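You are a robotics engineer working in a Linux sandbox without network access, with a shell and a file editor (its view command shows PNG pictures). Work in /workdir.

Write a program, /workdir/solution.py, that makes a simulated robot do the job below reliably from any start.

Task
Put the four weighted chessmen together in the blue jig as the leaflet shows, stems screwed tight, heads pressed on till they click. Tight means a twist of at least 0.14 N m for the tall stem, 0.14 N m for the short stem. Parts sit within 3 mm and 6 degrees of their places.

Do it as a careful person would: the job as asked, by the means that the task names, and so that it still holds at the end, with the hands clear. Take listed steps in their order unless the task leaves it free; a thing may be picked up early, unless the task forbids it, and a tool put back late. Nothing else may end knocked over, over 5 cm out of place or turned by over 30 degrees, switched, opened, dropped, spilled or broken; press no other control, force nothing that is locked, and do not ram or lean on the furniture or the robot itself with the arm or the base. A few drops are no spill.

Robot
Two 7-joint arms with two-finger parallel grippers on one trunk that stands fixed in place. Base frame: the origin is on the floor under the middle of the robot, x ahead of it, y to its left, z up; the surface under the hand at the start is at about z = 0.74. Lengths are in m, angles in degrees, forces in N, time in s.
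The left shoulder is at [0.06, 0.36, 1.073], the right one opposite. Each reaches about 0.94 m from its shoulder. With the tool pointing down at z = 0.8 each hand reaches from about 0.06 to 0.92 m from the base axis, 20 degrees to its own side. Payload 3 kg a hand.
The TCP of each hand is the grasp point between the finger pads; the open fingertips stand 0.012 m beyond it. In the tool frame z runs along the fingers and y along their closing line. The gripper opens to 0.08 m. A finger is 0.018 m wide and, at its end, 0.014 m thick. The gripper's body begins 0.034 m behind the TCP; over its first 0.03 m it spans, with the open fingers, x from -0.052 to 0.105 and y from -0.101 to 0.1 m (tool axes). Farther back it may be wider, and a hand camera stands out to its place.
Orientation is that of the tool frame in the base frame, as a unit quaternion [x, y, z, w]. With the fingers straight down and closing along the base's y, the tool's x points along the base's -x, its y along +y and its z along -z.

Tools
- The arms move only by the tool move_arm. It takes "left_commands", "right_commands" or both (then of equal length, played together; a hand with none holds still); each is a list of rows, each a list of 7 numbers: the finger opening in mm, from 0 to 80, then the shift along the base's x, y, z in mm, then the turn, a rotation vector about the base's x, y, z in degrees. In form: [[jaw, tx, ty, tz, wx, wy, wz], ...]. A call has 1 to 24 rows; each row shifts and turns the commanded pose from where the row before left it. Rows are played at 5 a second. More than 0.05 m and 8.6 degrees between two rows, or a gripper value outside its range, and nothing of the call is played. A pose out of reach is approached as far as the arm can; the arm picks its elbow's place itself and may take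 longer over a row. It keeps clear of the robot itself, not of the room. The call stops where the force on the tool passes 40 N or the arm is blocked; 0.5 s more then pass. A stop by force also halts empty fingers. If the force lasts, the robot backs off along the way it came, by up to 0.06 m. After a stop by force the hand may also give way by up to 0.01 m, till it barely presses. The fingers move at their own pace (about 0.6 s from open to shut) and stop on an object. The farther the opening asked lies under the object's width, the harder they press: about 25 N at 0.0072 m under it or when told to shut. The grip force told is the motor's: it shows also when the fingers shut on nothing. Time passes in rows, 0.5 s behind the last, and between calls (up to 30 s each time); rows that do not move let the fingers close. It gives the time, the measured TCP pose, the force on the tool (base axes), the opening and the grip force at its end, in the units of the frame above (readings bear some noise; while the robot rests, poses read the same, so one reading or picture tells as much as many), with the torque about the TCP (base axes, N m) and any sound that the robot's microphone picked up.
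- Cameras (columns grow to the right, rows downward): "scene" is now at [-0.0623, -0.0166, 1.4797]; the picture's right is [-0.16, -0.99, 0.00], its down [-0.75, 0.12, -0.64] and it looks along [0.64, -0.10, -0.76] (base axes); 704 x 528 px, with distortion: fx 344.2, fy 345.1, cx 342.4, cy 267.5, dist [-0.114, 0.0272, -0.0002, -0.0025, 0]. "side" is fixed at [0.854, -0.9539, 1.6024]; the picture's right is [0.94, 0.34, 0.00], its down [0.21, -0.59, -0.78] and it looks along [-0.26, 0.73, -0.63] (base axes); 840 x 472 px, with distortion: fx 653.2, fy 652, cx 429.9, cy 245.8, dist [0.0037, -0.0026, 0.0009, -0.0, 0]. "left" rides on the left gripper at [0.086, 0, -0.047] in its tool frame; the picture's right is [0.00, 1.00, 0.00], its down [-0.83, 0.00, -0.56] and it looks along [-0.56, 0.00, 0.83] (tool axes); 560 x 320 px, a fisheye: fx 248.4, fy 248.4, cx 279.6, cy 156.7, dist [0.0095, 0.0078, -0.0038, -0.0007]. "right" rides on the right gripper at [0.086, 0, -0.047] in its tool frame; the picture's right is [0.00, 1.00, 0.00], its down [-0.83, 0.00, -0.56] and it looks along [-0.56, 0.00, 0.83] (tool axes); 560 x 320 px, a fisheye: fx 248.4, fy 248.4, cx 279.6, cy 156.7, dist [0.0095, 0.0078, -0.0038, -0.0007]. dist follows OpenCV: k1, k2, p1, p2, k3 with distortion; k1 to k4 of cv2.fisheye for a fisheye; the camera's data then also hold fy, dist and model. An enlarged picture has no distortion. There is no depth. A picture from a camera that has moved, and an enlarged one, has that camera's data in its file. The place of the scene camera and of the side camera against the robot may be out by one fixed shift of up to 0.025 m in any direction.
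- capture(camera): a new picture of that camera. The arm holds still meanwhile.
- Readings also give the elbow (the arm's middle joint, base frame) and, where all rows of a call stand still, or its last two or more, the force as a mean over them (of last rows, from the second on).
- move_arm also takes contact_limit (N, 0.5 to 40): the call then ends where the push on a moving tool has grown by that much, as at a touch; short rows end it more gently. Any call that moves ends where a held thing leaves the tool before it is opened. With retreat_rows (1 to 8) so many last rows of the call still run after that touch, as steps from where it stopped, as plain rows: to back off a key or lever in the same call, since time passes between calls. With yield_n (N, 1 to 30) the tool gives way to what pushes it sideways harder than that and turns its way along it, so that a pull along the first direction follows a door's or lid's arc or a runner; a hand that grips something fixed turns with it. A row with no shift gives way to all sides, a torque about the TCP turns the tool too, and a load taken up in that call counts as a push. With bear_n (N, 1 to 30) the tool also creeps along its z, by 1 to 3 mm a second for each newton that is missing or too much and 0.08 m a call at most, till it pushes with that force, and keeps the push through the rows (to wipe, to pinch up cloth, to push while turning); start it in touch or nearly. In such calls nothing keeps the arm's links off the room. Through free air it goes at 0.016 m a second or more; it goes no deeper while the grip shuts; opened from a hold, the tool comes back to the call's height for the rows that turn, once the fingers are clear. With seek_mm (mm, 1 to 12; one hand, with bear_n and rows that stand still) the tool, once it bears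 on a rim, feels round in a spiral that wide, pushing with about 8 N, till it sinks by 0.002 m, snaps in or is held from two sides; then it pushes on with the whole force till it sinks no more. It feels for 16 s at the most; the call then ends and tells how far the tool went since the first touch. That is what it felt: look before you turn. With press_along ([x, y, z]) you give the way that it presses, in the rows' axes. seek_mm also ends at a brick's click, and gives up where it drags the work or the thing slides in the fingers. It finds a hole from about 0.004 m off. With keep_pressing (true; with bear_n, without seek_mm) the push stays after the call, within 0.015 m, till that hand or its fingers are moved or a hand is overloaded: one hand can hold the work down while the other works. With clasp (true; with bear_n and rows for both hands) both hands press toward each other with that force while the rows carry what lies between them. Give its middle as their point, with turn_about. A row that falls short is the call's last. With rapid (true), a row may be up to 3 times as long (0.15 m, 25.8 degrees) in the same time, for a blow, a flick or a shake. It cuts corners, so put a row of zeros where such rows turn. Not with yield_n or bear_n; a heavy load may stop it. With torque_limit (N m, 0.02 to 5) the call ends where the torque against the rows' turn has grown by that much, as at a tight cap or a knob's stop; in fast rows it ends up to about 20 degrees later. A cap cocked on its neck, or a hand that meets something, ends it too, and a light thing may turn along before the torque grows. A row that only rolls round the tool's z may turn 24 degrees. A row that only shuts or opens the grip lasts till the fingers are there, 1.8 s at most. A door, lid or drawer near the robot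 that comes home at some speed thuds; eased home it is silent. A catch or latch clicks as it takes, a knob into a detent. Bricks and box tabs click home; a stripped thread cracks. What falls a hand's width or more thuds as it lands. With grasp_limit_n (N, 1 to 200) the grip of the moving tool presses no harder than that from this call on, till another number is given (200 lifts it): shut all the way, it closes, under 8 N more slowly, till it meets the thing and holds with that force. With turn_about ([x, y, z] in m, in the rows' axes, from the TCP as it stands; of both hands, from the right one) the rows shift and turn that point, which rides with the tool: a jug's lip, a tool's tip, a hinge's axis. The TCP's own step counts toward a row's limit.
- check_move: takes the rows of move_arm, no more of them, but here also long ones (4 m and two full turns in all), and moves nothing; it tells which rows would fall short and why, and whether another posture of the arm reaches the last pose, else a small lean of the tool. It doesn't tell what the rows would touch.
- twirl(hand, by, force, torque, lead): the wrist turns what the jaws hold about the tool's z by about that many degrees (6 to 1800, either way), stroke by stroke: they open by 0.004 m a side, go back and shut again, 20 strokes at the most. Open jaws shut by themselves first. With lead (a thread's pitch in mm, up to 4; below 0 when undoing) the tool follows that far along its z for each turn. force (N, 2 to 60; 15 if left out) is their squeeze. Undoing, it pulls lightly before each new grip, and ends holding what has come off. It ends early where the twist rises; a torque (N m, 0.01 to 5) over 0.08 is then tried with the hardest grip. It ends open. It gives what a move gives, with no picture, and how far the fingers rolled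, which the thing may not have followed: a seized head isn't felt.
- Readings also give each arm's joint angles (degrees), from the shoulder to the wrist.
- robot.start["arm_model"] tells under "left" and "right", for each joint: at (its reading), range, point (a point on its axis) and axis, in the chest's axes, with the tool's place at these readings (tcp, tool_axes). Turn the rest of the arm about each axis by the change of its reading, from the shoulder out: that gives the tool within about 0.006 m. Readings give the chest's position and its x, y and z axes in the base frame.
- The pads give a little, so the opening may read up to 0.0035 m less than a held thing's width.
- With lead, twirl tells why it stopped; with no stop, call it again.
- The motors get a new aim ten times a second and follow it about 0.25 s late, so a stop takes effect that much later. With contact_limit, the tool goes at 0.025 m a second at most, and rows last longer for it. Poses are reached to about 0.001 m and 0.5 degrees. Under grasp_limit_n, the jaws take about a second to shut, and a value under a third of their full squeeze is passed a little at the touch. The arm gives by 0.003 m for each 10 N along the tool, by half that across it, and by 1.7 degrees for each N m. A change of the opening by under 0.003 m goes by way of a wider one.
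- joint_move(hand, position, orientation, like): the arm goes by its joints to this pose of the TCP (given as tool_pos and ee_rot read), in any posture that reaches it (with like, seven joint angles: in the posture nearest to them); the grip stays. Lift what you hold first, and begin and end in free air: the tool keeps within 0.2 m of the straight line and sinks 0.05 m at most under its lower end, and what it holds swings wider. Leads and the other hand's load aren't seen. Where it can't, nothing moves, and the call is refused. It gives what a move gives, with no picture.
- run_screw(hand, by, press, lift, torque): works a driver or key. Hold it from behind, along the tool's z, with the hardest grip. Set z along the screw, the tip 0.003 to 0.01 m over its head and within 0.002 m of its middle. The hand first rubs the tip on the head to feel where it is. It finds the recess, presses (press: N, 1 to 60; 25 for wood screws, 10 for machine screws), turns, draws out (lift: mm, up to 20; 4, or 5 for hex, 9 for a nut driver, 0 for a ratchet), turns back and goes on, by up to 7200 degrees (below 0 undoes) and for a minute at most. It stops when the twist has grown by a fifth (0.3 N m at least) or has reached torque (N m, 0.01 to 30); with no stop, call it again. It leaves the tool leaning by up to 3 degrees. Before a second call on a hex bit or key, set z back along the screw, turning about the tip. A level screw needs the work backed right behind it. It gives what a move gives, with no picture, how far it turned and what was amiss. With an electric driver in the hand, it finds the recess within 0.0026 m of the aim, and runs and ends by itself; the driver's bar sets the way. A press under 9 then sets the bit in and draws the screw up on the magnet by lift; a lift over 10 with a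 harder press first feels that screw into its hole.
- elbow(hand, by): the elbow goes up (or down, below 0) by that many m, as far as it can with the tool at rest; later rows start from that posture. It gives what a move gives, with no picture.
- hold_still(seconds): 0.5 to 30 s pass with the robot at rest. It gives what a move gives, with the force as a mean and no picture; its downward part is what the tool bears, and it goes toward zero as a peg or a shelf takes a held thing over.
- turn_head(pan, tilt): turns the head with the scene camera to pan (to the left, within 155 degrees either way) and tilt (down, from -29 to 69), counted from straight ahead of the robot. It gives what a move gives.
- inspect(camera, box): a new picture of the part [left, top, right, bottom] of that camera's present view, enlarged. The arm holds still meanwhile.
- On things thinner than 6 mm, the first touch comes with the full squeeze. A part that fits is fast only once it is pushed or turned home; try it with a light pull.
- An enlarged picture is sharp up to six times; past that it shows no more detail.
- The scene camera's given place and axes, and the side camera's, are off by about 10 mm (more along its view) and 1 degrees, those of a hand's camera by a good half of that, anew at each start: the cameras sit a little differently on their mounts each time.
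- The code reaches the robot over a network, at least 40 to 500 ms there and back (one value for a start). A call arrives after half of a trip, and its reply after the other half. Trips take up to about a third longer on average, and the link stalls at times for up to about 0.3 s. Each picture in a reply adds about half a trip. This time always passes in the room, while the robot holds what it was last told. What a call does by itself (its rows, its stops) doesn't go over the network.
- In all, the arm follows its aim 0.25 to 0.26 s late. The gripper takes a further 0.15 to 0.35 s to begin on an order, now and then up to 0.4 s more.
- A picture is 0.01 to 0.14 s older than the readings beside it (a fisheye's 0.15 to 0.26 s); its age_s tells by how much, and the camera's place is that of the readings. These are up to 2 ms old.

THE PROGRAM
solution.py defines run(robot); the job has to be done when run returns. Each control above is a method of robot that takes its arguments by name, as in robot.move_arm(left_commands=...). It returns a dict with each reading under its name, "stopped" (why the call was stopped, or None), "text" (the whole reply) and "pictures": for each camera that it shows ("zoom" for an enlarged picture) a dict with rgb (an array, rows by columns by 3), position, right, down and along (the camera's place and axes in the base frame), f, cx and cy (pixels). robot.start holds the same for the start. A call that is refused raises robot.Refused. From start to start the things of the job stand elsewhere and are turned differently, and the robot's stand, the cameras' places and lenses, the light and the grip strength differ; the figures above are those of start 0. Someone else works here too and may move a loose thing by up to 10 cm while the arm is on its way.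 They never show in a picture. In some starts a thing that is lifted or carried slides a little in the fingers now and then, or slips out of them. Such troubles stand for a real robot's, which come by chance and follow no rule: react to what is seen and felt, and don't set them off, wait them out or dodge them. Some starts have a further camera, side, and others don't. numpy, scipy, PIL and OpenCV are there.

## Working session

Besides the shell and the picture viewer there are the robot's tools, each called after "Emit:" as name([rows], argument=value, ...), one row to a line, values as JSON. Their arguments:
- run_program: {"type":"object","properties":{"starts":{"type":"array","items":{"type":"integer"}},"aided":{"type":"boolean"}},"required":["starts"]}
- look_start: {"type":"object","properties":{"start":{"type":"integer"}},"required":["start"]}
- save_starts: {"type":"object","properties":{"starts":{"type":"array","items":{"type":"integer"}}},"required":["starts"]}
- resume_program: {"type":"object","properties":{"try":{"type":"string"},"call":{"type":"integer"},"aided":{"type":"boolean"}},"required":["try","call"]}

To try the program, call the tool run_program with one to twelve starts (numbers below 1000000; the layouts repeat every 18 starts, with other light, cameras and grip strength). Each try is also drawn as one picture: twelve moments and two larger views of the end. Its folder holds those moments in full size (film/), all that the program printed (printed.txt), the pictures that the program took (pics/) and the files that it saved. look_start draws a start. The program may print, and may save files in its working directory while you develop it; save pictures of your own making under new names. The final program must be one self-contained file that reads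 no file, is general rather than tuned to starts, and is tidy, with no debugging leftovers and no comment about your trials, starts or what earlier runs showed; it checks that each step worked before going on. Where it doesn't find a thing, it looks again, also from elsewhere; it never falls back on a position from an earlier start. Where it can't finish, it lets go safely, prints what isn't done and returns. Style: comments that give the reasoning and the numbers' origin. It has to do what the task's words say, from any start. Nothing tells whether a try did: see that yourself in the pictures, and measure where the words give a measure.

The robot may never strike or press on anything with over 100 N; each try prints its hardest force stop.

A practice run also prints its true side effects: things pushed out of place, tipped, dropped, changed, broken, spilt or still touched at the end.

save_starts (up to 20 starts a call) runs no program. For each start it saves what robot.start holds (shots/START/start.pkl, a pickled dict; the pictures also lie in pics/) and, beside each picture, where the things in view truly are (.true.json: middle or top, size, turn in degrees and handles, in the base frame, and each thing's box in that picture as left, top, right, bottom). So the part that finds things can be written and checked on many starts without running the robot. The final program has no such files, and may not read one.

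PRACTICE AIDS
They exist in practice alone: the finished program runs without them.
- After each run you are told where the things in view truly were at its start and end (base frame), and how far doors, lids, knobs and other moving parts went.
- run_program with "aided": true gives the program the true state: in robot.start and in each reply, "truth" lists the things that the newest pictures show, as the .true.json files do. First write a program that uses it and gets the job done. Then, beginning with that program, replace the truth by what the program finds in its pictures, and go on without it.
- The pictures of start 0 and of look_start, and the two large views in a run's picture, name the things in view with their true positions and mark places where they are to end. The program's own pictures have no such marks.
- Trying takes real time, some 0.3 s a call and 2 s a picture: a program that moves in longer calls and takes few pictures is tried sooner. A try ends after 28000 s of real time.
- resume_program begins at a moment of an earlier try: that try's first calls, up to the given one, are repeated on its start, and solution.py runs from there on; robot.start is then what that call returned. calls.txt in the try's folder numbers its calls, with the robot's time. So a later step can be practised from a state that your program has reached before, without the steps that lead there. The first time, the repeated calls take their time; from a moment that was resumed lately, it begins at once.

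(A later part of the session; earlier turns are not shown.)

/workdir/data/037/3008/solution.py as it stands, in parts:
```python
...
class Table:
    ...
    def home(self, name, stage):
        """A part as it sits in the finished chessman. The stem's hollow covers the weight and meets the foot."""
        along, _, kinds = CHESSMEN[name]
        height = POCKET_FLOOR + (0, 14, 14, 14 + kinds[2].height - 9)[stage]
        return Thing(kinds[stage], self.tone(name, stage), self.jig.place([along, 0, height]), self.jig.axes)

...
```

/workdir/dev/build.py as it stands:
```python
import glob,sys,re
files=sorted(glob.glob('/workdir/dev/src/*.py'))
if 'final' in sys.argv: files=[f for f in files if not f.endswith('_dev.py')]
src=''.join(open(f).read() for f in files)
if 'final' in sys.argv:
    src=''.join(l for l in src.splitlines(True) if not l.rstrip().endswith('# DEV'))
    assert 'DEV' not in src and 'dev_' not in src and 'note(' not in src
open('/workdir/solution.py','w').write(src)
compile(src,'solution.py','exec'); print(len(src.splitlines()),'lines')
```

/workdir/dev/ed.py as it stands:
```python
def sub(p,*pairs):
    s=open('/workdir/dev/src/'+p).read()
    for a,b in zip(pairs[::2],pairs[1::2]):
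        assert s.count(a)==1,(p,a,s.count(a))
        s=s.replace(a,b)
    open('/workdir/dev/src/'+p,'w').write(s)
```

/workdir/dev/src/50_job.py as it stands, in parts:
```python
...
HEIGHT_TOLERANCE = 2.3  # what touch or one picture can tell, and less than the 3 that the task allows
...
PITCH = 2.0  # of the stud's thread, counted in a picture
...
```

```bash
cd /workdir; cat dev/src/50_job.py
```

```text
# ---------------------------------------------------------------------------------------------------------
# Looking round and handling parts

TABLE_HEIGHT = 740.0  # as the task gives it; the calibration refines it


class Handler:
    """Finds the parts, takes them and puts them down."""

    def __init__(self, robot):
        self.robot, self.cameras, self.table = robot, Cameras(robot), None
        self.hands = [Hand(robot, side, self.cameras) for side in ('left', 'right')]
        self.close_views, self.surveys = [], 0
        self.in_doubt = True  # whether the loose parts need a new survey
        self.last_at_work = np.array([600.0, 0, TABLE_HEIGHT])

    def use(self, hand):
        """Only one hand is over the table at a time."""
        for other in self.hands:
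            if other is not hand:
                other.park()

    def nearer_hand(self, spot):
        return min(self.hands, key=lambda hand: length(spot - hand.shoulder))

    def look_from_head(self):
        """The jig's rough place and a picture of the whole table."""
        self.use(None)
        for pan, tilt in ((0, 42), (20, 48), (-20, 48)):
            self.robot.turn_head(pan=pan, tilt=tilt)
            self.robot.hold_still(seconds=0.5)
            overview = self.cameras.capture('scene')
            jig = self.table.jig if self.table else spot_jig(overview, TABLE_HEIGHT)
            if jig:
                return jig, overview
        raise Trouble('the blue jig is not in sight')

    def look_from(self, hand, poses):
        """Pictures from poses that are all well above the parts."""
        self.use(hand)
        views = []
        for pose in poses:
            if hand.posture(pose) is not None:
                hand.parked = False
                hand.follow(np.linspace(hand.pose, hand.unwound(pose), 6)[1:])
                views.append(hand.look())
        return views

    def sweep_poses(self, hand):
        """Five views that cover the hand's half of the table from 300 above it; each survey turns them anew."""
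        side, yaw = np.sign(hand.shoulder[1]), (0, 30, -30)[self.surveys % 3]
        return [np.array([x, side * y, 1050, yaw, lean]) for x, y, lean in
                ((640, 130, -15), (660, 260, 10), (680, 380, -5), (420, 400, -10), (420, 130, -10))]

    def calibration_poses(self, hand, jig):
        """Views of the jig with the wrist turned all ways, from about as near as the parts will be looked at."""
        target = jig.place([math.copysign(45, hand.shoulder[1]), 0, JIG.height])
        middle, heading = hand.middle_yaw(target), bearing(target - hand.shoulder)
        level = [hand.viewpoint(target, middle + spin, 0, 190 + 50 * (i % 2))
                 for i, spin in enumerate(np.linspace(-130, 130, 7) * hand.roll_sign)]
        return [hand.viewpoint(target, heading, -25, 260)] + level + [hand.viewpoint(target, heading, 15, 290)]

    def measure_jig(self, rough, views):
        """The head's camera alone may put the jig 45 out. From there the fit can settle on a tab or on the labels,
        where less than half of the edges match, so it is begun from places all round till most of them do."""
        for shift in sorted(block((0, 35, -35), (0, 35, -35), [0]), key=length):
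            jig, mounts = calibrate(rough.moved(rough.place(shift)), views)
            note('jig', jig.at, jig.yaw, jig.score, mounts)  # DEV
            if jig.score > 0.65:
                self.cameras.mounts.update(mounts)
                return jig
        raise Trouble('the cameras do not agree on the jig')

    def survey(self, known=()):
        """Finds all loose parts anew; the first time also the jig, the furniture and the cameras' true places."""
        jig, overview = self.look_from_head()
        views = [self.cameras.enlarge(overview, block((x, x + 340), (y, y + 300), (TABLE_HEIGHT, TABLE_HEIGHT + 40)))
                 for x in (300, 620) for y in (-600, -300, 0, 300)]
        of_jig = []
        for hand in self.hands:
            views += self.look_from(hand, self.sweep_poses(hand))
            if not self.table:
                of_jig += self.look_from(hand, self.calibration_poses(hand, jig))
        self.surveys += 1
        if not self.table:
            self.table = Table(self.measure_jig(jig, views + of_jig))
            for view in [overview] + views:
                view.correct(self.cameras.mounts[view.camera])
            self.table.map_furniture(views, overview)
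        self.table.loose, views, self.close_views = list(known), views + self.close_views, []
        self.look_for_the_rest(views, self.table.take_stock(views))
        self.in_doubt = False

    def look_for_the_rest(self, views, fits):
        """Looks from three sides at each place where a missing part may be; at last it takes doubtful fits too."""
        table, examined = self.table, []
        for _ in range(12):
            dev_stock(self)  # DEV
            table.unknown = table.unexplained(14)
            spots = [spot for spot in table.suspects(fits, self.last_at_work)
                     if all(length(spot - other) > 20 for other in examined)]
            if not table.missing() or not spots:
                break
            examined.append(spots[0])
            near = [view for spin in (0, 100, -100)
                    for view in self.look_closer(np.r_[spots[0], table.level + 15], spin)]
            fits += table.examine(spots[0], near + views)
            dev_examined(self, spots[0], len(near), fits)  # DEV
        table.learn_clutter()
        table.accept(fits, POOR_FIT)
        table.unknown = table.unexplained(14)
        dev_stock(self)  # DEV

    def look_closer(self, spot, spin):
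        """A near view of a spot, from the side that is turned by `spin` from the nearer arm's own."""
        hand = self.nearer_hand(spot)
        for lean, distance in ((0, 200), (15, 240), (25, 320), (-15, 240)):
            pose = hand.viewpoint(spot, bearing(spot - hand.shoulder) + spin, lean, distance)
            if hand.posture(pose) is not None:
                self.use(hand)
                with contextlib.suppress(NoWay):
                    hand.travel(Room(self.table), pose)
                    return [self.cameras.enlarge(hand.look(), spot + block((-60, 60), (-60, 60), (-15, 30)))]
        return []

    def check_unmoved(self, view, busy_with=None):
        for part in self.table.loose:
            if part is not busy_with and has_gone(part, view):
                raise Trouble(f'the {part} is no longer where it was')

    def look_at(self, thing, grip):
        hand = grip.hand
        self.use(hand)
        hand.jaw = grip.opening
        hand.travel(Room(self.table), drawn_back(grip.pose))
        return hand.look(thing)

    def locate(self, part, grip):
        """Fits the part in a close picture, right before it is taken."""
        whole, close = self.look_at(part, grip)
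        self.close_views = [close]
        self.check_unmoved(whole, part)
        tip = 0.2 if part.tilt < 6 else 5
        spin = 10 if part.kind.period or not is_upright(part) else 0.1
        if part.tilt < 3:
            part = self.table.grounded(part.moved(axes=about_z(part.yaw)))
        found = fit(part, [close], [4, 4, 0.1 if part.tilt < 3 else 0.5, tip, tip, spin], (6, 3, 1.5, 1),
                    greys=self.table.among_greys(part.centre))
        dev_fit('locate', part, found, close)  # DEV
        if found.score < 0.4 or not tone_fits(found, [close]):
            raise Trouble(f'the {part} is not where it was seen')
        if found.kind.role == 'head' and found.tilt < 3:
            found = read_turn(found, close) or found
        return self.table.grounded(found)

    def close_on(self, part, grip):
        hand = grip.hand
        hand.jaw = grip.opening
        hand.travel(Room(self.table), grip.pose)
        hand.descend(grip.pose)
        self.close_views = []
        hand.set_jaw(0)
        note('gripped', str(part), 'width', grip.width, 'opening', hand.opening)  # DEV
        # The pads give by up to 3.5, and a hexagon taken by its corners may settle on its flats.
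        if not max(3, min(grip.width, part.kind.grip_width) - 5) < hand.opening < grip.width + 3:
            hand.set_jaw(grip.opening)
            raise Trouble(f'the fingers did not find the {part}')

    def grasp(self, part, grip):
        self.close_on(part, grip)
        self.table.loose.remove(part)
        hand = grip.hand
        hand.held = part.in_frame(hand.at, hand.axes)
        if not grip.hold:
            # Closing, the fingers have squared the part and pushed it into their middle.
            band = hand.held.place(UP * part.kind.band) * [1, 0, 1]
            axis = hand.held.axes[:, 2]
            axes = swing(axis, axis * [1, 0, 1]) @ hand.held.axes
            hand.held = part.moved(band - axes[:, 2] * part.kind.band, axes)
        hand.grip, hand.shut_to, hand.heard_snap = grip, hand.opening, False

    def look_in_hand(self, hand):
        """Whether the part has moved in the fingers; if so, its pose there is corrected.

        Its weight makes it slide down or swing about the pads; one picture can't tell a swing under 5 degrees.
        After a slide of 7 a foot or a weight would have left the pads."""
        expected = hand.part()
        view = hand.look(expected)[1]
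        hand.check_grip()
        believed = expected
        score = fit(expected, [view], [0.5, 0.2, 0.5, 0.3, 0.3, 0.3], (1, 1), hand.axes, greys=True).score
        for swung, margin in ((0, 0.08), (5, 0.15)):
            fits = [fit(expected.moved(expected.at - UP * slid), [view], [0.05, 0.2, 3, 0.1, swung + 0.1, 0.1],
                        (4, 2, 1, 1), hand.axes, greys=True, pivot=hand.at + 3 * hand.axes[:, 2]) for slid in (0, 5)]
            for found in best_first(fits):
                if (found.score > max(score + margin, 0.5) and length(found.centre - expected.centre) < 7.5
                        and length(turn_between(expected.axes, found.axes)) >= swung):
                    believed, score = found, found.score
        dev_fit('in hand', expected, Thing(believed.kind, believed.tone, believed.at, believed.axes, score), view, hand)  # DEV
        hand.held = believed.in_frame(hand.at, hand.axes)
        return believed is not expected

    def carry(self, hand, target, at_home):
        """Carries the held part to just above the target; returns the pose that puts it there."""
        room = Room(self.table)
        for first_look in (True, False):
            hand.grip.held = hand.held
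            # The grip may have come out 2 lower than planned; that is within the hand's margins.
            pose = best_placing(room, hand.grip, target.moved(target.at + 2 * UP), at_home)[1]
            if pose is None:
                raise Trouble(f'there is no room to put the {target} down')
            pose[2] -= 2
            hand.travel(room, pose)
            hand.check_grip()
            if not (first_look and self.look_in_hand(hand)):
                return pose

    def set_down(self, hand, target):
        pose, opening = self.carry(hand, target, False), hand.grip.opening
        hand.settle(np.r_[pose[:2], hand.at[2], pose[3:]])
        hand.touch_down(hand.at[2] - pose[2] + min(2.5, -Room(self.table).lift_needed(hand, pose, opening, 0)))
        part = hand.part()
        hand.leave(opening)
        spin = swing(part.axes[:, 2], target.axes[:, 2])
        if hand.grip.hold or length(turn_between(np.eye(3), spin)) > 16:
            # A part that tips that far as it settles may also slide.
            self.last_at_work = hand.at
            self.survey()
        else:
            part = part.moved(part.centre + spin @ (part.at - part.centre), spin @ part.axes)
            self.table.loose.append(part.moved(part.at - UP * (part.skin[:, 2].min() - self.table.level)))

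    def fetch(self, home):
        """Takes a part for that home, after whatever moves on the table are needed; returns the hand."""
        planner = Planner(self.table, self.hands)
        for _ in range(8):
            alike = [part for part in self.table.loose if part.kind is home.kind and part.tone == home.tone]
            if not alike:
                raise Trouble(f'no {home} is to be seen')
            self.check_unmoved(self.cameras.capture('scene'))
            move = planner.next_move(min(alike, key=lambda part: length(part.at - home.at)), home)
            if not move:
                raise Trouble(f'no hand can bring the {home} to its place')
            part, grip, target = move
            note('move', str(part), part.at, grip.hand.side, grip.pose, grip.hold, 'tilt', part.tilt, 'cost', grip.cost, 'to', target.at, target.tilt)  # DEV
            found = self.locate(part, grip)
            self.table.loose[self.table.loose.index(part)] = found
            room = Room(self.table, without=[found])
            similar = sorted(grips(room, grip.hand, found, grip.pose[4], grip.hold),
                             key=lambda other: other.cost + 8 * abs(wrap(other.pose[3] - grip.pose[3])))
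            exact = next((way for way in similar if best_placing(room, way, target, target is home)[0] < math.inf),
                         None)
            if exact and length(found.centre - part.centre) < 5:
                self.grasp(found, exact)
                if target is home:
                    return grip.hand
                self.set_down(grip.hand, target)
        raise Trouble(f'the {home} could not be brought within reach')

    def put_away(self, hand):
        """Puts the held part down on a free spot or, failing that, lowers it where it is."""
        part, hand.grip.held = hand.part(), hand.held
        move = Planner(self.table, [hand]).to_table(
            Room(self.table), part, [hand], part.at, lambda room, hand, part, lean: [] if lean else [hand.grip])
        with contextlib.suppress(Trouble):
            if move:
                self.set_down(hand, move[2])
        if hand.holds():
            hand.touch_down(max(1.0, hand.part().skin[:, 2].min() - self.table.level))

    def free_hands(self):
        """Leaves both hands empty, open and above everything."""
        for hand in self.hands:
            if not hand.parked:
                hand.rest()
                self.last_at_work = hand.at
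                # A head that has clicked on would take the whole chessman along.
                if hand.holds() and not hand.heard_snap:
                    self.put_away(hand)
                hand.let_go(max(hand.jaw or hand.opening + 14, 38))
                hand.rise_to(930, 20)


# ---------------------------------------------------------------------------------------------------------
# Putting the chessmen together

# By role: how high above its home a part's underside may first meet what is below it (the pocket's rim, the
# stud's top, the peg's top), and how high it rests before it is fastened (the thread's and the snap's start).
FIRST_MEETS = {'foot': 5, 'weight': 20, 'stem': 12, 'head': 8}
RESTS_AT = {'foot': 0, 'weight': 0, 'stem': 6, 'head': 5.8}
HEIGHT_TOLERANCE = 2.3  # what touch or one picture can tell, and less than the 3 that the task allows

# In N m. One reading of the wrist's torque is true to about 0.025, a mean of three to 0.015.
ASKED_TWIST = 0.14
TWIRL_TWIST, PROVEN_TWIST, PROOF_TWIST = ASKED_TWIST + 0.03, ASKED_TWIST + 0.05, ASKED_TWIST + 0.09
PITCH = 2.0  # of the stud's thread, counted in a picture
COLLAR_WIDTH = 22.0


class Job(Handler):
    def __init__(self, robot):
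        super().__init__(robot)
        self.brought_home = False  # whether the present step's part has been over its place
        self.twists, self.flaws = {}, []

    def insert(self, hand, home):
        """Lowers the held part into its place, feeling round for it where it lands on an edge."""
        role = home.kind.role

        def spare_height():
            return hand.part().at[2] - home.at[2] - RESTS_AT[role]

        for spiral in (3, 5):
            pose = self.carry(hand, home, True)
            if abs(pose[4]) > 4:
                raise Trouble(f'the {home} has swung in the fingers')
            self.brought_home = True
            hand.descend(pose + [0, 0, FIRST_MEETS[role] + 4, 0, 0], hand.held.at)
            dev_fault(self, 'above', hand, home)  # DEV
            hand.touch_down(spare_height() + 3)
            note('touched at', spare_height(), (hand.part().at - home.at)[:2])  # DEV
            if spare_height() > HEIGHT_TOLERANCE:
                hand.play([np.zeros(6)] * 2, bear_n=6, seek_mm=spiral)
                hand.check_grip()
                note('sought to', spare_height(), (hand.part().at - home.at)[:2])  # DEV
            if spare_height() > HEIGHT_TOLERANCE and not hand.heard_snap:
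                self.look_in_hand(hand)
            if spare_height() < HEIGHT_TOLERANCE or hand.heard_snap:
                return
        raise Trouble(f'the {home} does not go into its place')

    def screw_tight(self, hand, home):
        """Starts the thread under a light push, runs the stem down, and returns the twist that the wrist reads."""
        if hand.held:
            hand.play([np.r_[0, 0, 0, 0, 0, -12]] * int(np.clip((hand.clockwise_range() - 15) / 12, 1, 10)), bear_n=4)
            self.let_go_of_stem(hand)
        twist = 0.0
        # The 6 of thread take three turns.
        for _ in range(5):
            self.take_collar(hand, home)
            hand.read(self.robot.twirl(hand=hand.side, by=720, lead=PITCH, torque=TWIRL_TWIST))
            if 'twist' in hand.text:
                self.take_collar(hand, home)
                twist = max(twist, self.wring(hand))
                if twist > PROVEN_TWIST:
                    break
        # A weak grip slips before the proof has its margin.
        if twist < ASKED_TWIST + 0.01:
            raise Trouble(f'the {home} does not come tight')
        return twist

    def let_go_of_stem(self, hand):
        """A pad can catch under the collar and keep hold as the fingers open; rising, it would lift the chessman.

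        A caught stem stops the hand from sinking, with 5 N or more. Rocking it on its foot frees it."""
        hand.let_go(COLLAR_WIDTH + 8)
        hand.play([np.r_[0, 0, -1, 0, 0, 0]] + [np.zeros(6)] * 3)
        for step in (3, 4, 5):
            note('caught?', hand.force[2])  # DEV
            if hand.force[2] < 2.5:
                return
            ways = (1, 1, 0, 0, -1, -1, -1, -1, 0, 0, 1, 1, 0, 0, 0)
            hand.play([np.r_[way * step * hand.axes[:, 0], 0, 0, 0] for way in ways])

    def take_collar(self, hand, home):
        """Shuts the fingers on the stem's collar, which is wider than the shaft and so slips later.

        The collar stays in the pads' middle: their upper edge would catch under it and lift the chessman."""
        collar = np.r_[home.at + UP * (home.kind.height - 5), hand.middle_yaw(home.at) + 40, 0]
        hand.let_go(COLLAR_WIDTH + 16)
        hand.go_to_height(collar[2], 10, contact_limit=8)
        hand.follow(np.linspace(hand.pose, collar, 3)[1:])
        hand.settle(collar)
        hand.set_jaw(0)
        if not COLLAR_WIDTH - 5 < hand.opening < COLLAR_WIDTH + 3:
            raise Trouble(f'the fingers did not find the collar of the {home}')

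    def wring(self, hand):
        """Turns on by single degrees and returns the highest twist, as a mean of three readings.

        A degree adds about 0.12 N m, once the foot has turned through its play of up to 6. What the fingers
        can pass on before they slip varies round the collar by 0.1 N m either way, so they go on for a while."""
        unloaded, twists = np.mean([hand.twist() for _ in range(4)]), []
        for _ in range(40):
            stopped = hand.play([np.r_[0, 0, 0, 0, 0, -1]] + [np.zeros(6)] * 3)
            twists.append(hand.torque[2] - unloaded)
            if stopped or twists[-1] > PROOF_TWIST:
                break
        twists += [hand.twist() - unloaded for _ in range(3)]
        note('twist', np.convolve(twists, np.ones(3) / 3, 'valid').max(), np.round(100 * np.array(twists)).astype(int))  # DEV
        return np.convolve(twists, np.ones(3) / 3, 'valid').max()

    def press_on(self, hand, home):
        """Presses the head on until it clicks, harder and feeling round if it doesn't at first."""
        for push in (dict(bear_n=15), dict(bear_n=25, seek_mm=3)):
            hand.play([np.zeros(6)] * 10, **push)
            note('pressed to', hand.part().at[2] - home.at[2], hand.heard_snap)  # DEV
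            if hand.heard_snap:
                return
        self.look_in_hand(hand)
        if hand.part().at[2] - home.at[2] > RESTS_AT['head'] - HEIGHT_TOLERANCE:
            raise Trouble(f'the {home} does not click')

    def sightings(self, home, first_yaw=None):
        """The part as it is seen on its place, with the picture, from one side after the other."""
        hand = next((hand for hand in self.hands if not hand.parked and length(hand.at[:2] - home.at[:2]) < 20),
                    self.nearer_hand(home.at))
        role, middle = home.kind.role, hand.middle_yaw(home.at)
        yaw = np.clip(hand.pose[3] if first_yaw is None else first_yaw, middle - 120, middle + 120)
        for spin in (0, 90, 180):
            _, view = self.look_at(home, Grip(hand, home, middle + wrap(yaw + spin - middle, 270), 0))
            slack = [0.5, 0.5, 2, 0.3, 0.3, 5 if role == 'foot' else 0.1]
            found = max((fit(home.moved(home.at + UP * height), [view], slack, greys=True)
                         for height in range(0, FIRST_MEETS[role] + 1, 5)), key=lambda thing: thing.score)
            dev_fit('at home', home, found, view)  # DEV
            # What lies below a missing part shares a third of its outline at most.
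            if found.score > 0.45 and tone_fits(found, [view]):
                yield hand, found, view

    def take_up_again(self, home):
        """After a trouble, the hand to go on with if the part was left resting on its place, else None."""
        hand, found, _ = next(self.sightings(home) if self.brought_home else iter(()), (None, None, None))
        self.brought_home = False
        if found and found.at[2] - home.at[2] < RESTS_AT[home.kind.role] + HEIGHT_TOLERANCE:
            for grip in grips(Room(self.table), hand, found, 0)[:1]:
                self.table.loose = [part for part in self.table.loose if not part.overlaps(found)]
                self.brought_home, hand.grip = True, grip
                if home.kind.role == 'head':
                    self.table.loose.append(found)
                    self.grasp(found, grip)
                return hand
        self.survey([found] if found else [])
        return None

    def install(self, name, stage):
        """Puts a part in its place, fastens it, and checks in a picture that it is down."""
        home = self.table.home(name, stage)
        hand = self.take_up_again(home) if self.in_doubt else None
        if hand is None:
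            hand = self.fetch(home)
            self.insert(hand, home)
            dev_fault(self, 'inserted', hand, home)  # DEV
        if home.kind.role == 'stem':
            self.twists[name] = self.screw_tight(hand, home)
        elif home.kind.role == 'head':
            self.press_on(hand, home)
        hand.leave(hand.grip.opening)
        if not any(abs(found.at[2] - home.at[2]) < HEIGHT_TOLERANCE for _, found, _ in self.sightings(home)):
            raise Trouble(f'the {home} is not seen down on its place')
        self.table.seated[name].append(home)
        self.brought_home = False

    def straighten(self, name):
        """Turns a head, which stays free to turn on its peg, till its marks face as in the leaflet."""
        home = self.table.home(name, 3)
        # From the labels' side the king's cross is seen face on and the bishop's slit in profile. There a reading
        # is good to 3 degrees, so the error that is let pass has to stay under the other half of the 6 allowed.
        front = wrap(home.yaw - 90)
        for let_pass in (1.5, 1.5, 2.5, 2.5):
            turned = ((hand, read_turn(found, view)) for hand, found, view in self.sightings(home, front))
            hand, head = next((seen for seen in turned if seen[1]), (None, None))
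            if head is None:
                raise Trouble(f'the turn of the {home} cannot be seen')
            error = wrap(home.yaw - head.yaw, home.kind.period or 360)
            note('turn error', error, DEV['marks'])  # DEV
            if abs(error) < let_pass:
                return
            grip = Grip(hand, head, hand.middle_yaw(home.at) - error / 2, 0)
            self.close_on(head, grip)
            hand.follow(np.linspace(hand.pose, hand.pose + [0, 0, 0, error, 0], 3)[1:])
            hand.leave(grip.opening)
        raise Trouble(f'the {home} does not stay turned as in the leaflet')

    def persist(self, step, *arguments):
        """Tries a step up to eight times. A picture with nothing to fit shows as an error in the arithmetic."""
        for tries_left in range(7, -1, -1):
            try:
                if tries_left < 7:
                    self.free_hands()
                return step(*arguments)
            except (Trouble, self.robot.Refused, ValueError, cv2.error) as trouble:
                note('TROUBLE', arguments, trouble if isinstance(trouble, Trouble) else traceback.format_exc())  # DEV
                self.in_doubt = True
                if not tries_left:
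                    raise Trouble(trouble) from trouble
                print(f'Trying again: {trouble}.')

    def last_look(self):
        """With both hands clear, checks from the head that all four still stand."""
        overview = self.look_from_head()[1]
        for name, (*_, head) in self.table.seated.items():
            view = self.cameras.enlarge(overview, head.centre + block(*[(-45, 45)] * 3))
            found = fit(head, [view], [2, 2, 2, 1, 1, 0.1], greys=True)
            dev_fit('final', head, found, view)  # DEV
            if found.score < 0.3:
                self.flaws.append(f'the {name} is no longer seen standing in its pocket')

    def work(self):
        """The leaflet's steps in their order: feet, weights, stems, heads."""
        self.persist(self.survey)
        for stage, name in itertools.product(range(4), CHESSMEN):
            self.persist(self.install, name, stage)
            if stage == 3:
                try:
                    self.persist(self.straighten, name)
                except Trouble as trouble:
                    self.flaws.append(str(trouble))
                    self.free_hands()
        self.persist(self.last_look)

    def stand_clear(self):
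        with contextlib.suppress(Trouble, self.robot.Refused):
            self.free_hands()
            self.use(None)

    def report(self):
        if not self.table:
            return 'Not done: nothing is put together.'
        undone = [f'the {tone} {kind.name} is not in its place' for kind, tone in self.table.unseated()] + self.flaws
        if undone:
            return f'Not done: {"; ".join(undone)}.'
        twists = ', '.join(f'{name} {twist:.2f}' for name, twist in self.twists.items())
        return f'All four chessmen stand finished in the jig. The stems took a twist of (N m): {twists}.'


def run(robot):
    dev_start(robot)  # DEV
    job = Job(robot)
    try:
        job.work()
    except (Trouble, robot.Refused) as trouble:
        print(f'Giving up: {trouble}.')
    except Exception:  # DEV
        dev_crash()  # DEV
    finally:
        job.stand_clear()
        print(job.report())
    dev_end()  # DEV
```

```bash
cd /workdir; cat dev/lg.sh dev/keep.sh; ls; ls data/037 data/037/3008 | head -40; cat data/037/3008/printed.txt | tail -20; cat dev/src/30_arm.py
```

```text
#!/bin/bash
# lg.sh run start from to width
awk -v a=${3:-0} -v b=${4:-99999} '$1>=a && $1<=b' /workdir/data/$1/$2/log.txt | grep -v '^ *[0-9.]*   \. ' | sed 's/array(\(\[[^]]*\]\))/\1/g; s/  */ /g; s/^ //; s/ rack [^ ]* missing/ missing/; s/\] \[\[.*/]/; s/\] \[\]$/]/' | awk '$2=="stock"{k=$0; sub(/^[^ ]* /,"",k); if(k==p)next; p=k} $2=="examined" && ($0 !~ /score 0\.[4-9]/){next} {print}' | cut -c1-${5:-200}
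#!/bin/bash
# copies a batch's logs and pictures out of runs/
for d in /workdir/runs/$1_start*; do s=${d##*start}; mkdir -p /workdir/data/$1/$s; cp -r $d/log.txt $d/data.pkl $d/pics $d/printed.txt /workdir/data/$1/$s/ 2>/dev/null; done
data
dev
pics
runs
shots
solution.py
start0
tools_montage.py
tools_stats.py
tools_stats2.py
data/037:
3008
3010

data/037/3008:
calls.txt
film
film.png
pics
printed.txt
solution.py
Trying again: the white small foot is not where it was seen.
Trying again: the black short stem does not go into its place.
Trying again: no black short stem is to be seen.
Trying again: no black short stem is to be seen.
Trying again: no black short stem is to be seen.
Trying again: no black short stem is to be seen.
Trying again: no black short stem is to be seen.
Trying again: no black short stem is to be seen.
Giving up: no black short stem is to be seen.
Not done: the black short stem is not in its place; the black rook head is not in its place; the white short stem is not in its place; the white bishop head is not in its place; the black tall stem is not in its place; the black queen head is not in its place; the white tall stem is not in its place; the white king head is not in its place.


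# ---------------------------------------------------------------------------------------------------------
# Moving. The fingers' closing line always stays level, so a pose is five numbers: x, y, z, yaw and lean.

class Trouble(Exception):
    """A step did not go as planned; the job looks again and tries anew."""


class NoWay(Trouble):
    """The arm cannot get to a pose."""


class Arm:
    """One arm's kinematics, readings and plain moves."""

    def __init__(self, robot, side):
        self.robot, self.side, self.jaw, self.heard_snap = robot, side, 80.0, False
        self.missed = []  # poses that it could not get to
        start = robot.start
        model = start['arm_model'][side]
        chest, origin = np.array(start['chest axes']).T, np.array(start['chest position']) * 1000
        self.zero, self.limits = np.array(model['at']), np.array(model['range'])
        self.pivots = np.array(model['point']) * 1000 @ chest.T + origin
        self.hinges = np.array(model['axis']) @ chest.T
        self.tip = chest @ model['tcp'] * 1000 + origin, chest @ np.array(model['tool_axes']).T
        self.shoulder = self.pivots[0]
        # The arms are mirror images: the last joint counts the yaw one way on the left, the other on the right.
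        self.roll_sign = -np.sign(self.hinges[6] @ self.tip[1][:, 2])
        self.read(start)

    def forward(self, joints):
        """TCP, tool axes and the Jacobian (per radian) at these joint angles."""
        spin, shift, hinges, pivots = np.eye(3), np.zeros(3), [], []
        for hinge, pivot, angle in zip(self.hinges, self.pivots, joints - self.zero):
            hinges.append(spin @ hinge)
            pivots.append(spin @ pivot + shift)
            spin = spin @ turn(hinge * angle)
            shift = pivots[-1] - spin @ pivot
        tcp = spin @ self.tip[0] + shift
        return tcp, spin @ self.tip[1], np.hstack([np.cross(hinges, tcp - np.array(pivots)), hinges]).T

    def wrist(self, pose):
        """The wrist's middle: 207 behind the TCP and 88 beside the tool's axis, toward the shoulder."""
        along = tool_axes(*pose[3:])[:, 2]
        behind = pose[:3] - 207 * along
        inward = unit((self.shoulder - behind) * [1, 1, 0])
        return behind + 88 * unit(inward - along * (inward @ along))

    def middle_yaw(self, tcp):
        """The tool's yaw at that place with the last joint in the middle of its range."""
        return bearing(tcp - self.shoulder) + self.roll_sign * self.limits[6].mean()

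    def unwound(self, pose):
        """The same pose with the one count of its yaw that lies within the last joint's range."""
        middle = self.middle_yaw(pose[:3])
        return np.r_[pose[:3], middle + wrap(pose[3] - middle), pose[4]]

    def posture(self, pose, bend=46.0, spare_roll=25.0):
        """Joint angles for a pose with the elbow straight up (third joint at zero), or None.

        The arm is at full stretch with the elbow at 27 degrees; `bend` keeps it short of that. The last
        joint keeps some of its range in hand, since rows let the arm drift out of this posture."""
        if length(self.wrist(pose) - self.shoulder) > 735:
            return None
        heading, axes = bearing(pose[:3] - self.shoulder), tool_axes(*pose[3:])
        joints = np.array([heading * self.hinges[0, 2], 25, 0, 100, 0, 70, wrap(pose[3] - heading) * self.roll_sign])
        free, scale = [0, 1, 3, 4, 5, 6], np.array([300, 300, 300, 1, 1, 1])
        for _ in range(25):
            at, axes_at, jacobian = self.forward(joints)
            error = np.r_[pose[:3] - at, np.radians(turn_between(axes_at, axes))] / scale
            if length(error) < 2e-3:
                break
            j = jacobian[:, free] / scale[:, None]
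            step = np.degrees(np.linalg.solve(j.T @ j + 1e-4 * np.eye(6), j.T @ error))
            joints[free] += step * min(1.0, 25 / abs(step).max())
        else:
            return None
        middle = self.limits[6].mean()
        joints[6] = middle + wrap(joints[6] - middle)
        spare = np.minimum(joints - self.limits[:, 0], self.limits[:, 1] - joints)
        return joints if spare[:6].min() > 8 and spare[6] > spare_roll and joints[3] > bend else None

    def clockwise_range(self):
        """How far the last joint can still turn the tool clockwise, seen from above."""
        return abs(self.limits[6, int(self.roll_sign < 0)] - self.joints[6])

    def read(self, reply):
        def reading(name):
            return np.array(reply[f'{self.side}_{name}'])
        self.stopped, self.text = reply.get('stopped'), reply.get('text', '')
        self.heard_snap |= 'snap' in self.text.partition('heard:')[2].partition('\n')[0]
        self.at, self.axes = reading('tool_pos') * 1000, Rotation.from_quat(reading('ee_rot')).as_matrix()
        self.joints, self.opening = reading('joint angles'), float(reading('opening')) * 1000
        self.force, self.torque = reading('wrist_force'), reading('wrist_torque')
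        expected = bearing(self.at - self.shoulder) + self.roll_sign * self.joints[6]
        self.pose = np.r_[self.at, expected + wrap(yaw_of(self.axes) - expected), lean_of(self.axes[2])]
        dev_reply(self, reply)  # DEV

    def play(self, rows, **options):
        """Plays rows of (shift, turn); returns why they were stopped, or None."""
        for i in range(0, len(rows), 24):
            batch = [[float(v) for v in (self.jaw, *row)] for row in rows[i:i + 24]]
            self.read(self.robot.move_arm(**{f'{self.side}_commands': batch}, **options))
            if self.stopped:
                break
        return self.stopped

    def no_way(self, pose):
        self.missed.append(pose)
        return NoWay(f'the {self.side} hand cannot get to {pose[:3].round()}')

    def follow(self, poses, step=40.0, **options):
        """Moves through free air by straight legs; to be stopped there or to fall short is trouble."""
        rows, at, axes = [], self.at, self.axes
        for pose in poses:
            to, to_axes = pose[:3], tool_axes(*pose[3:])
            shift, spin = to - at, turn_between(axes, to_axes)
            count = max(1, math.ceil(length(shift) / step), math.ceil(length(spin) / 8.5))
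            rows += [np.r_[shift, spin] / count] * count
            at, axes = to, to_axes
        if self.play(rows, **options):
            raise Trouble(f'the {self.side} hand was stopped: {self.stopped}')
        if length(self.at - at) > 12 or length(turn_between(self.axes, axes)) > 4:
            raise self.no_way(poses[-1])

    def go_to_height(self, z, step=40.0, **options):
        self.follow([np.r_[self.at[:2], z, self.pose[3:]]], step, **options)

    def rise_to(self, z, step=40.0):
        """Up to that height at least, or as far as the arm can at this place."""
        with contextlib.suppress(NoWay):
            self.go_to_height(max(self.at[2], z), step)

    def settle(self, pose, point=np.zeros(3)):
        """Brings a point of the tool to within 0.4 mm of where it is at that pose.

        The joints stick and slip by about 0.6 mm, so each round takes up only 70 % of the error."""
        axes = tool_axes(*pose[3:])
        for _ in range(8):
            spin, shift = turn_between(self.axes, axes), pose[:3] + (axes - self.axes) @ point - self.at
            if length(spin) < 0.6 and length(shift[:2]) < 0.4 and abs(shift[2]) < 1.0:
                return
            spin *= 0.7 * (length(spin) > 0.3)
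            if self.play([np.r_[0.7 * (shift - (turn(spin) - np.eye(3)) @ self.axes @ point), spin]]):
                raise Trouble(f'the {self.side} hand was stopped: {self.stopped}')

    def rest(self, seconds=0.5):
        self.read(self.robot.hold_still(seconds=seconds))

    def twist(self):
        """A new reading of the torque about the upright axis."""
        self.rest()
        return self.torque[2]

    def set_jaw(self, opening):
        self.jaw = min(80.0, opening)
        self.play([np.zeros(6)])
```

```bash
cd /workdir; sed -n '/^class Hand/,$p' dev/src/35_room.py; sed -n '598,646p' data/037/3008/calls.txt | cut -c1-220
```

```text
class Hand(Arm):
    """An arm with its camera, moving among the things on the table."""

    def __init__(self, robot, side, cameras):
        super().__init__(robot, side)
        self.cameras, self.parked = cameras, False
        self.held = None  # the part in the fingers, in the tool's frame
        self.grip, self.shut_to = None, 0.0  # how it was taken, and the opening then

    def part(self):
        return self.held.from_frame(self.at, self.axes)

    def park(self):
        """Up and out to the side, where the head's camera sees past it and the other arm's wrist passes below it.
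        This also resets the arm's posture."""
        if not self.parked:
            pose = np.array([380, math.copysign(480, self.shoulder[1]), 1300, 0, 0])
            # The swing may sink by 50, and the highest thing on the table stands 290 above it.
            inward = self.at[:2] - self.shoulder[:2]
            inward *= min(1.0, 620 / length(inward))
            self.rise_to(900)
            self.follow([np.r_[self.shoulder[:2] + inward, max(self.at[2], 1000), self.pose[3], 0]])
            self.read(self.robot.joint_move(
                hand=self.side, position=(pose[:3] / 1000).tolist(), like=self.posture(pose).tolist(),
                orientation=Rotation.from_matrix(tool_axes(0)).as_quat().tolist()))
            self.parked = True

    def routes(self, goal):
        """The ways to a pose: straight, bowed to either side, or turning the tool where the arm is at ease."""
        start, goal = self.pose, self.unwound(goal)
        across = np.r_[about_z(90)[:2, :2] @ unit((goal - start)[:2]), 0, 0, 0]
        yield [start, goal]
        for bow in (60, -60, 130, -130) if self.held else ():
            yield [start, (2 * start + goal) / 3 + bow * across, (start + 2 * goal) / 3 + bow * across, goal]
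        at_ease = self.shoulder[:2] + 560 * unit(((start + goal)[:3] / 2 - self.shoulder)[:2])
        middle = np.r_[at_ease, min(start[2], goal[2]), (start[3] + goal[3]) / 2, 0]
        yield [start, np.r_[middle[:3], start[3:]], middle, np.r_[middle[:3], goal[3:]], goal]

    def path_over(self, room, corners):
        """One pose for each row along these corners, each high enough to pass; None if the arm can't follow."""
        stride, margin, gap = (20, 18, 10) if self.held else (36, 28, 22)
        path = np.vstack([np.linspace(a, b, 1 + math.ceil(max(length((b - a)[:3]) / stride, length((b - a)[3:]) / 8)))
                          for a, b in zip(corners, corners[1:])])
        path = path[np.r_[True, abs(np.diff(path, axis=0)).max(1) > 1e-6]]
        opening = self.opening if self.held else max(self.opening, self.jaw)
        lowest = np.array([pose[2] + room.lift_needed(self, pose, opening, margin, self.held) + gap for pose in path])
        # The arm cuts corners, so it climbs a row early and comes down a row late, by 25 a row.
        rows_apart = abs(np.subtract.outer(*[np.arange(len(path))] * 2))
        lowest = (lowest - 25 * np.maximum(rows_apart - 1, 0)).max(1)
        # A part is carried low, so that it does not fall far if it slips.
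        path[:, 2] = lowest if self.held else np.maximum(lowest, path[:, 2])
        path[-1, 2] = max(path[-1, 2], corners[-1][2])
        followed = all(self.posture(pose, bend=33, spare_roll=10) is not None for pose in path[:1:-2])
        return path if followed else None

    def travel(self, room, goal):
        """Goes to the pose, or to as near above it as the things around allow."""
        paths = (path for path in (self.path_over(room, corners) for corners in self.routes(goal)) if path is not None)
        if self.held:
            path = min(paths, key=lambda p: (p[:, 2] - room.level + 30).sum(), default=None)
        else:
            path = next(paths, None)
        if path is None and not (self.held or self.parked):
            self.park()
            return self.travel(room, goal)
        if path is None:
            raise self.no_way(goal)
        self.parked = False
        if path[0, 2] > self.at[2] + 2:
            self.go_to_height(path[0, 2], 15 if self.held else 30)
        if len(path) > 1 or path[0, 2] < self.at[2] - 2:
            self.follow(path[min(1, len(path) - 1):], 45)

    def descend(self, pose, point=np.zeros(3)):
        """Lines up over the pose and sinks to it, ready to stop at a touch."""
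        self.settle(np.r_[pose[:2], self.at[2], pose[3:]], point)
        if self.at[2] > pose[2] + 3:
            self.go_to_height(pose[2] + 1.5, 5, contact_limit=6)
        self.settle(pose, point)

    def touch_down(self, depth):
        """Sinks by that much or till the held part bears on something; at 6 a second, since a stop comes late."""
        count = math.ceil(depth / 1.2)
        self.play([np.r_[0, 0, -depth / count, 0, 0, 0]] * count, contact_limit=4)
        self.check_grip()

    def holds(self):
        return self.held is not None and self.opening > self.shut_to - 5

    def check_grip(self):
        if not self.holds():
            raise Trouble(f'the {self.held} has slipped out of the fingers')

    def let_go(self, opening):
        self.set_jaw(opening)
        self.held = None
        if self.opening < self.jaw - 2:
            self.rest()

    def leave(self, opening):
        """Lets go and rises clear by 28 to 40; after a push the arm's aim lies up to 12 lower than the hand."""
        self.let_go(opening)
        if self.play([np.r_[0, 0, 10, 0, 0, 0]] * 4):
            raise Trouble(f'the {self.side} hand was stopped: {self.stopped}')

    def viewpoint(self, target, yaw, lean, distance):
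        """The pose from which the camera looks straight at the target from that far."""
        return np.r_[target - tool_axes(yaw, lean) @ (CAMERA_PLACE + distance * CAMERA_ALONG), yaw, lean]

    def look(self, thing=None):
        """The camera's whole picture and, for a thing, an enlarged one. Pictures lag, so the arm rests first."""
        self.rest()
        whole = self.cameras.capture(self.side)
        if thing is None:
            return whole
        reach = (max(thing.kind.radius, thing.kind.height / 2) + 14) / 1.3
        around = thing.place(UP * thing.kind.height / 2) + block(*[(-reach, reach)] * 3)
        return whole, self.cameras.enlarge(whole, around)
598 706.7 s hold_still
599 706.8 s capture
600 706.9 s inspect
601 710.0 s move_arm
602 711.0 s hold_still
603 711.1 s capture
604 711.2 s inspect
605 716.5 s move_arm
606 717.5 s hold_still
607 717.6 s capture
608 717.7 s inspect
609 718.5 s move_arm
610 719.6 s move_arm
611 721.8 s joint_move
612 722.8 s turn_head
613 723.9 s hold_still
614 723.9 s capture
615 724.0 s inspect
616 724.1 s inspect
617 724.2 s inspect
618 724.3 s inspect
619 724.4 s inspect
620 724.5 s inspect
621 724.6 s inspect
622 724.7 s inspect
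623 728.2 s move_arm
624 729.3 s hold_still
625 729.4 s capture
626 730.9 s move_arm
627 732.0 s hold_still
628 732.0 s capture
629 733.8 s move_arm
630 734.8 s hold_still
631 734.9 s capture
632 737.5 s move_arm
633 738.5 s hold_still
634 738.6 s capture
635 741.2 s move_arm
636 742.2 s hold_still
637 742.3 s capture
638 743.1 s move_arm
639 744.0 s move_arm
640 745.8 s joint_move
641 749.3 s move_arm
642 750.4 s hold_still
643 750.4 s capture
644 752.0 s move_arm
645 753.1 s hold_still
646 753.1 s capture
```

```bash
cd /workdir/dev; cp -r src src_v8; PYTHONPATH=. python3 - <<'E'
from ed import sub
sub('50_job.py',
'''        role = home.kind.role

        def spare_height():
''','''        role = home.kind.role
        # A stem may rest up to one pitch higher, till the two threads' starts meet. It is not lifted from there,
        # since the thread may have caught and would take the foot along. One that missed the stud stands 6 high.
        allowed = HEIGHT_TOLERANCE + (PITCH if role == 'stem' else 0)

        def spare_height():
''',
'''            if spare_height() < HEIGHT_TOLERANCE or hand.heard_snap:
                return
''','''            if spare_height() < allowed or hand.heard_snap:
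                return
''')
E
cd ..; python3 dev/build.py final; diff solution.py dev/final_037.py; awk 'length>120' solution.py | wc -l; grep -n -i "DEV\b\|truth" solution.py | head; cat data/037/3010/printed.txt; ls data/037/3010/pics | grep -c png; ls data/037/3010; ls runs | tail -14
```

```text
1981 lines
1764,1766d1763
<         # A stem may rest up to one pitch higher, till the two threads' starts meet. It is not lifted from there,
<         # since the thread may have caught and would take the foot along. One that missed the stud stands 6 high.
<         allowed = HEIGHT_TOLERANCE + (PITCH if role == 'stem' else 0)
1783c1780
<             if spare_height() < allowed or hand.heard_snap:
---
>             if spare_height() < HEIGHT_TOLERANCE or hand.heard_snap:
0
Trying again: the fingers did not find the steel large weight.
All four chessmen stand finished in the jig. The stems took a twist of (N m): rook 0.23, bishop 0.25, queen 0.26, king 0.22.
207
calls.txt
film
film.png
pics
printed.txt
solution.py
036_start2015
036_start2016
037_start3000
037_start3001
037_start3002
037_start3003
037_start3004
037_start3005
037_start3006
037_start3007
037_start3008
037_start3009
037_start3010
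037_start3011
```

```bash
cd /workdir; grep -n "twirl" data/037/3010/calls.txt | head -3; ls data/037/3010/pics | grep "zoom.png" | tr '\n' ' ' | cut -c1-3000; cat dev/mont.py; grep -n "^CHESSMEN" -A6 solution.py
```

```text
585:585 828.4 s twirl
595:595 868.8 s twirl
670:670 1003.5 s twirl
012_zoom.png 013_zoom.png 014_zoom.png 015_zoom.png 016_zoom.png 017_zoom.png 018_zoom.png 019_zoom.png 1001_zoom.png 1014_zoom.png 1019_zoom.png 1028_zoom.png 1037_zoom.png 1061_zoom.png 1085_zoom.png 1089_zoom.png 1097_zoom.png 1112_zoom.png 1132_zoom.png 1136_zoom.png 1155_zoom.png 1163_zoom.png 1164_zoom.png 1165_zoom.png 1166_zoom.png 133_zoom.png 139_zoom.png 145_zoom.png 151_zoom.png 170_zoom.png 185_zoom.png 190_zoom.png 210_zoom.png 224_zoom.png 229_zoom.png 245_zoom.png 266_zoom.png 271_zoom.png 282_zoom.png 294_zoom.png 308_zoom.png 330_zoom.png 338_zoom.png 361_zoom.png 377_zoom.png 385_zoom.png 407_zoom.png 433_zoom.png 438_zoom.png 454_zoom.png 469_zoom.png 474_zoom.png 493_zoom.png 494_zoom.png 495_zoom.png 496_zoom.png 497_zoom.png 498_zoom.png 499_zoom.png 500_zoom.png 542_zoom.png 565_zoom.png 576_zoom.png 584_zoom.png 601_zoom.png 672_zoom.png 677_zoom.png 696_zoom.png 762_zoom.png 767_zoom.png 779_zoom.png 841_zoom.png 846_zoom.png 867_zoom.png 925_zoom.png 933_zoom.png 951_zoom.png 962_zoom.png 966_zoom.png 971_zoom.png 984_zoom.png 997_zoom.png 
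import sys, cv2, numpy as np
def mont(files, out, cols, w=None):
    ims=[cv2.imread(f) if isinstance(f,str) else f for f in files]
    if w: ims=[cv2.resize(i,(w,int(i.shape[0]*w/i.shape[1])),interpolation=cv2.INTER_AREA) for i in ims]
    H=max(i.shape[0] for i in ims); W=max(i.shape[1] for i in ims)
    rows=(len(ims)+cols-1)//cols
    m=np.zeros((rows*H,cols*W,3),np.uint8)
    for k,i in enumerate(ims):
        m[k//cols*H:k//cols*H+i.shape[0],k%cols*W:k%cols*W+i.shape[1]]=i
        if isinstance(files[k],str): cv2.putText(m,files[k].split('/')[-1][:-4],(k%cols*W+4,k//cols*H+14),0,0.45,(0,0,255),1)
    cv2.imwrite(out,m)
if __name__=='__main__':
    mont(sys.argv[4:],sys.argv[1],int(sys.argv[2]),int(sys.argv[3]))
235:CHESSMEN = {
236-    'rook': (-114, 'black', (SMALL_FOOT, SMALL_WEIGHT, SHORT_STEM, ROOK)),
237-    'bishop': (-38, 'white', (SMALL_FOOT, SMALL_WEIGHT, SHORT_STEM, BISHOP)),
238-    'queen': (38, 'black', (LARGE_FOOT, LARGE_WEIGHT, TALL_STEM, QUEEN)),
239-    'king': (114, 'white', (LARGE_FOOT, LARGE_WEIGHT, TALL_STEM, KING)),
240-}
241-
```

```bash
cd /workdir/data/037/3010/pics; python3 /workdir/dev/mont.py /tmp/k3010.png 4 330 454_zoom.png 469_zoom.png 474_zoom.png 542_zoom.png 565_zoom.png 576_zoom.png 584_zoom.png 601_zoom.png 841_zoom.png 846_zoom.png 867_zoom.png 925_zoom.png; sed -n 1760,1790p /workdir/solution.py
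```

```text
    def insert(self, hand, home):
        """Lowers the held part into its place, feeling round for it where it lands on an edge."""
        role = home.kind.role
        # A stem may rest up to one pitch higher, till the two threads' starts meet. It is not lifted from there,
        # since the thread may have caught and would take the foot along. One that missed the stud stands 6 high.
        allowed = HEIGHT_TOLERANCE + (PITCH if role == 'stem' else 0)

        def spare_height():
            return hand.part().at[2] - home.at[2] - RESTS_AT[role]

        for spiral in (3, 5):
            pose = self.carry(hand, home, True)
            if abs(pose[4]) > 4:
                raise Trouble(f'the {home} has swung in the fingers')
            self.brought_home = True
            hand.descend(pose + [0, 0, FIRST_MEETS[role] + 4, 0, 0], hand.held.at)
            hand.touch_down(spare_height() + 3)
            if spare_height() > HEIGHT_TOLERANCE:
                hand.play([np.zeros(6)] * 2, bear_n=6, seek_mm=spiral)
                hand.check_grip()
            if spare_height() > HEIGHT_TOLERANCE and not hand.heard_snap:
                self.look_in_hand(hand)
            if spare_height() < allowed or hand.heard_snap:
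                return
        raise Trouble(f'the {home} does not go into its place')

    def screw_tight(self, hand, home):
        """Starts the thread under a light push, runs the stem down, and returns the twist that the wrist reads."""
        if hand.held:
            hand.play([np.r_[0, 0, 0, 0, 0, -12]] * int(np.clip((hand.clockwise_range() - 15) / 12, 1, 10)), bear_n=4)
```

View /tmp/k3010.png

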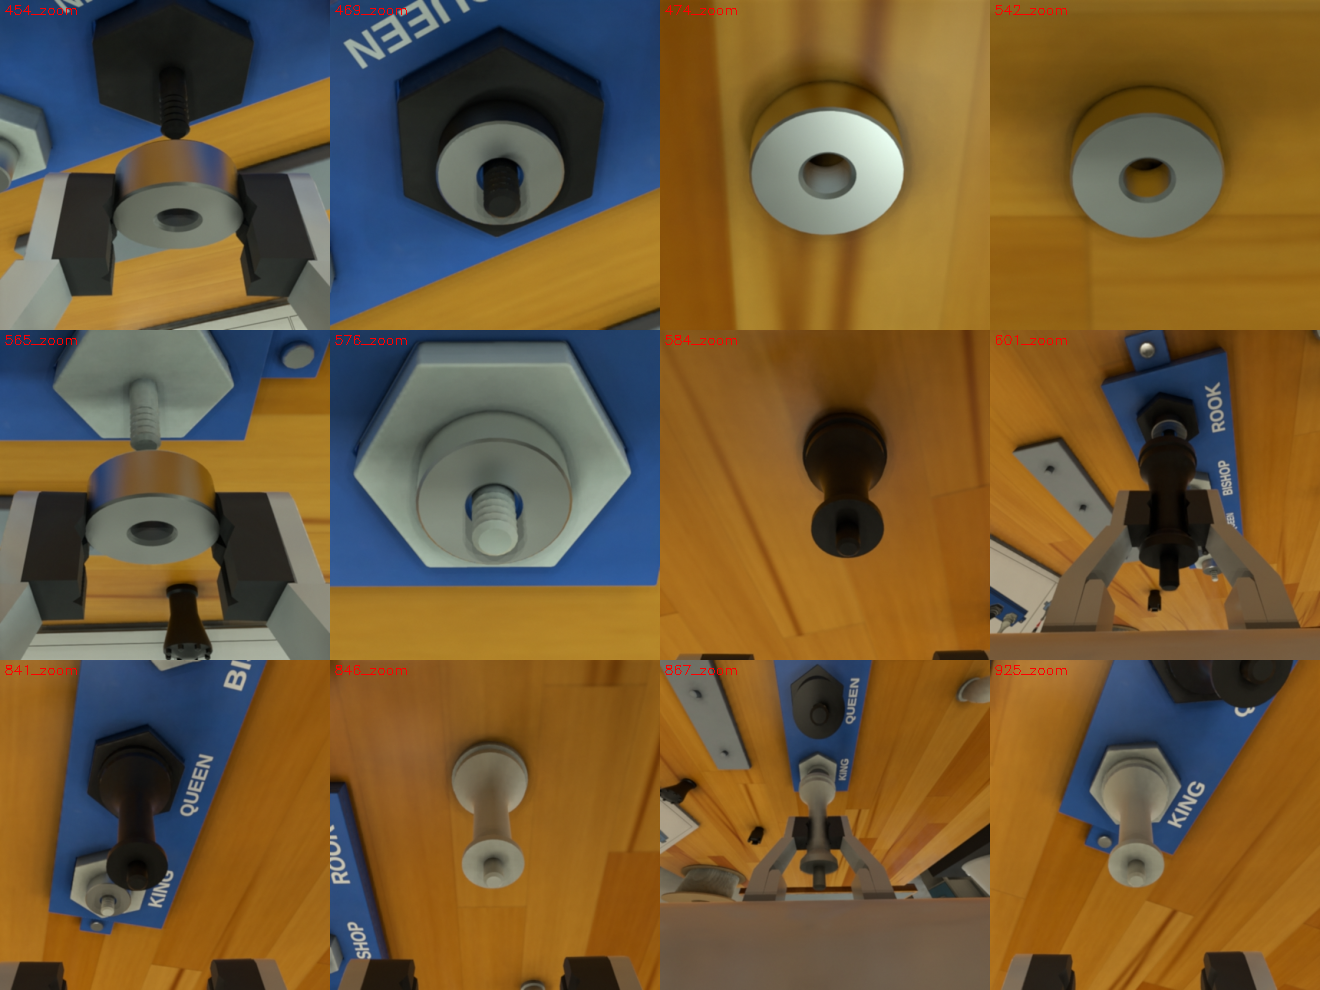

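```bash
cd /workdir; cp solution.py dev/final_038.py; df -h /workdir | tail -1
```

```text
/dev/vda        252G   18G   64G  22% /
```

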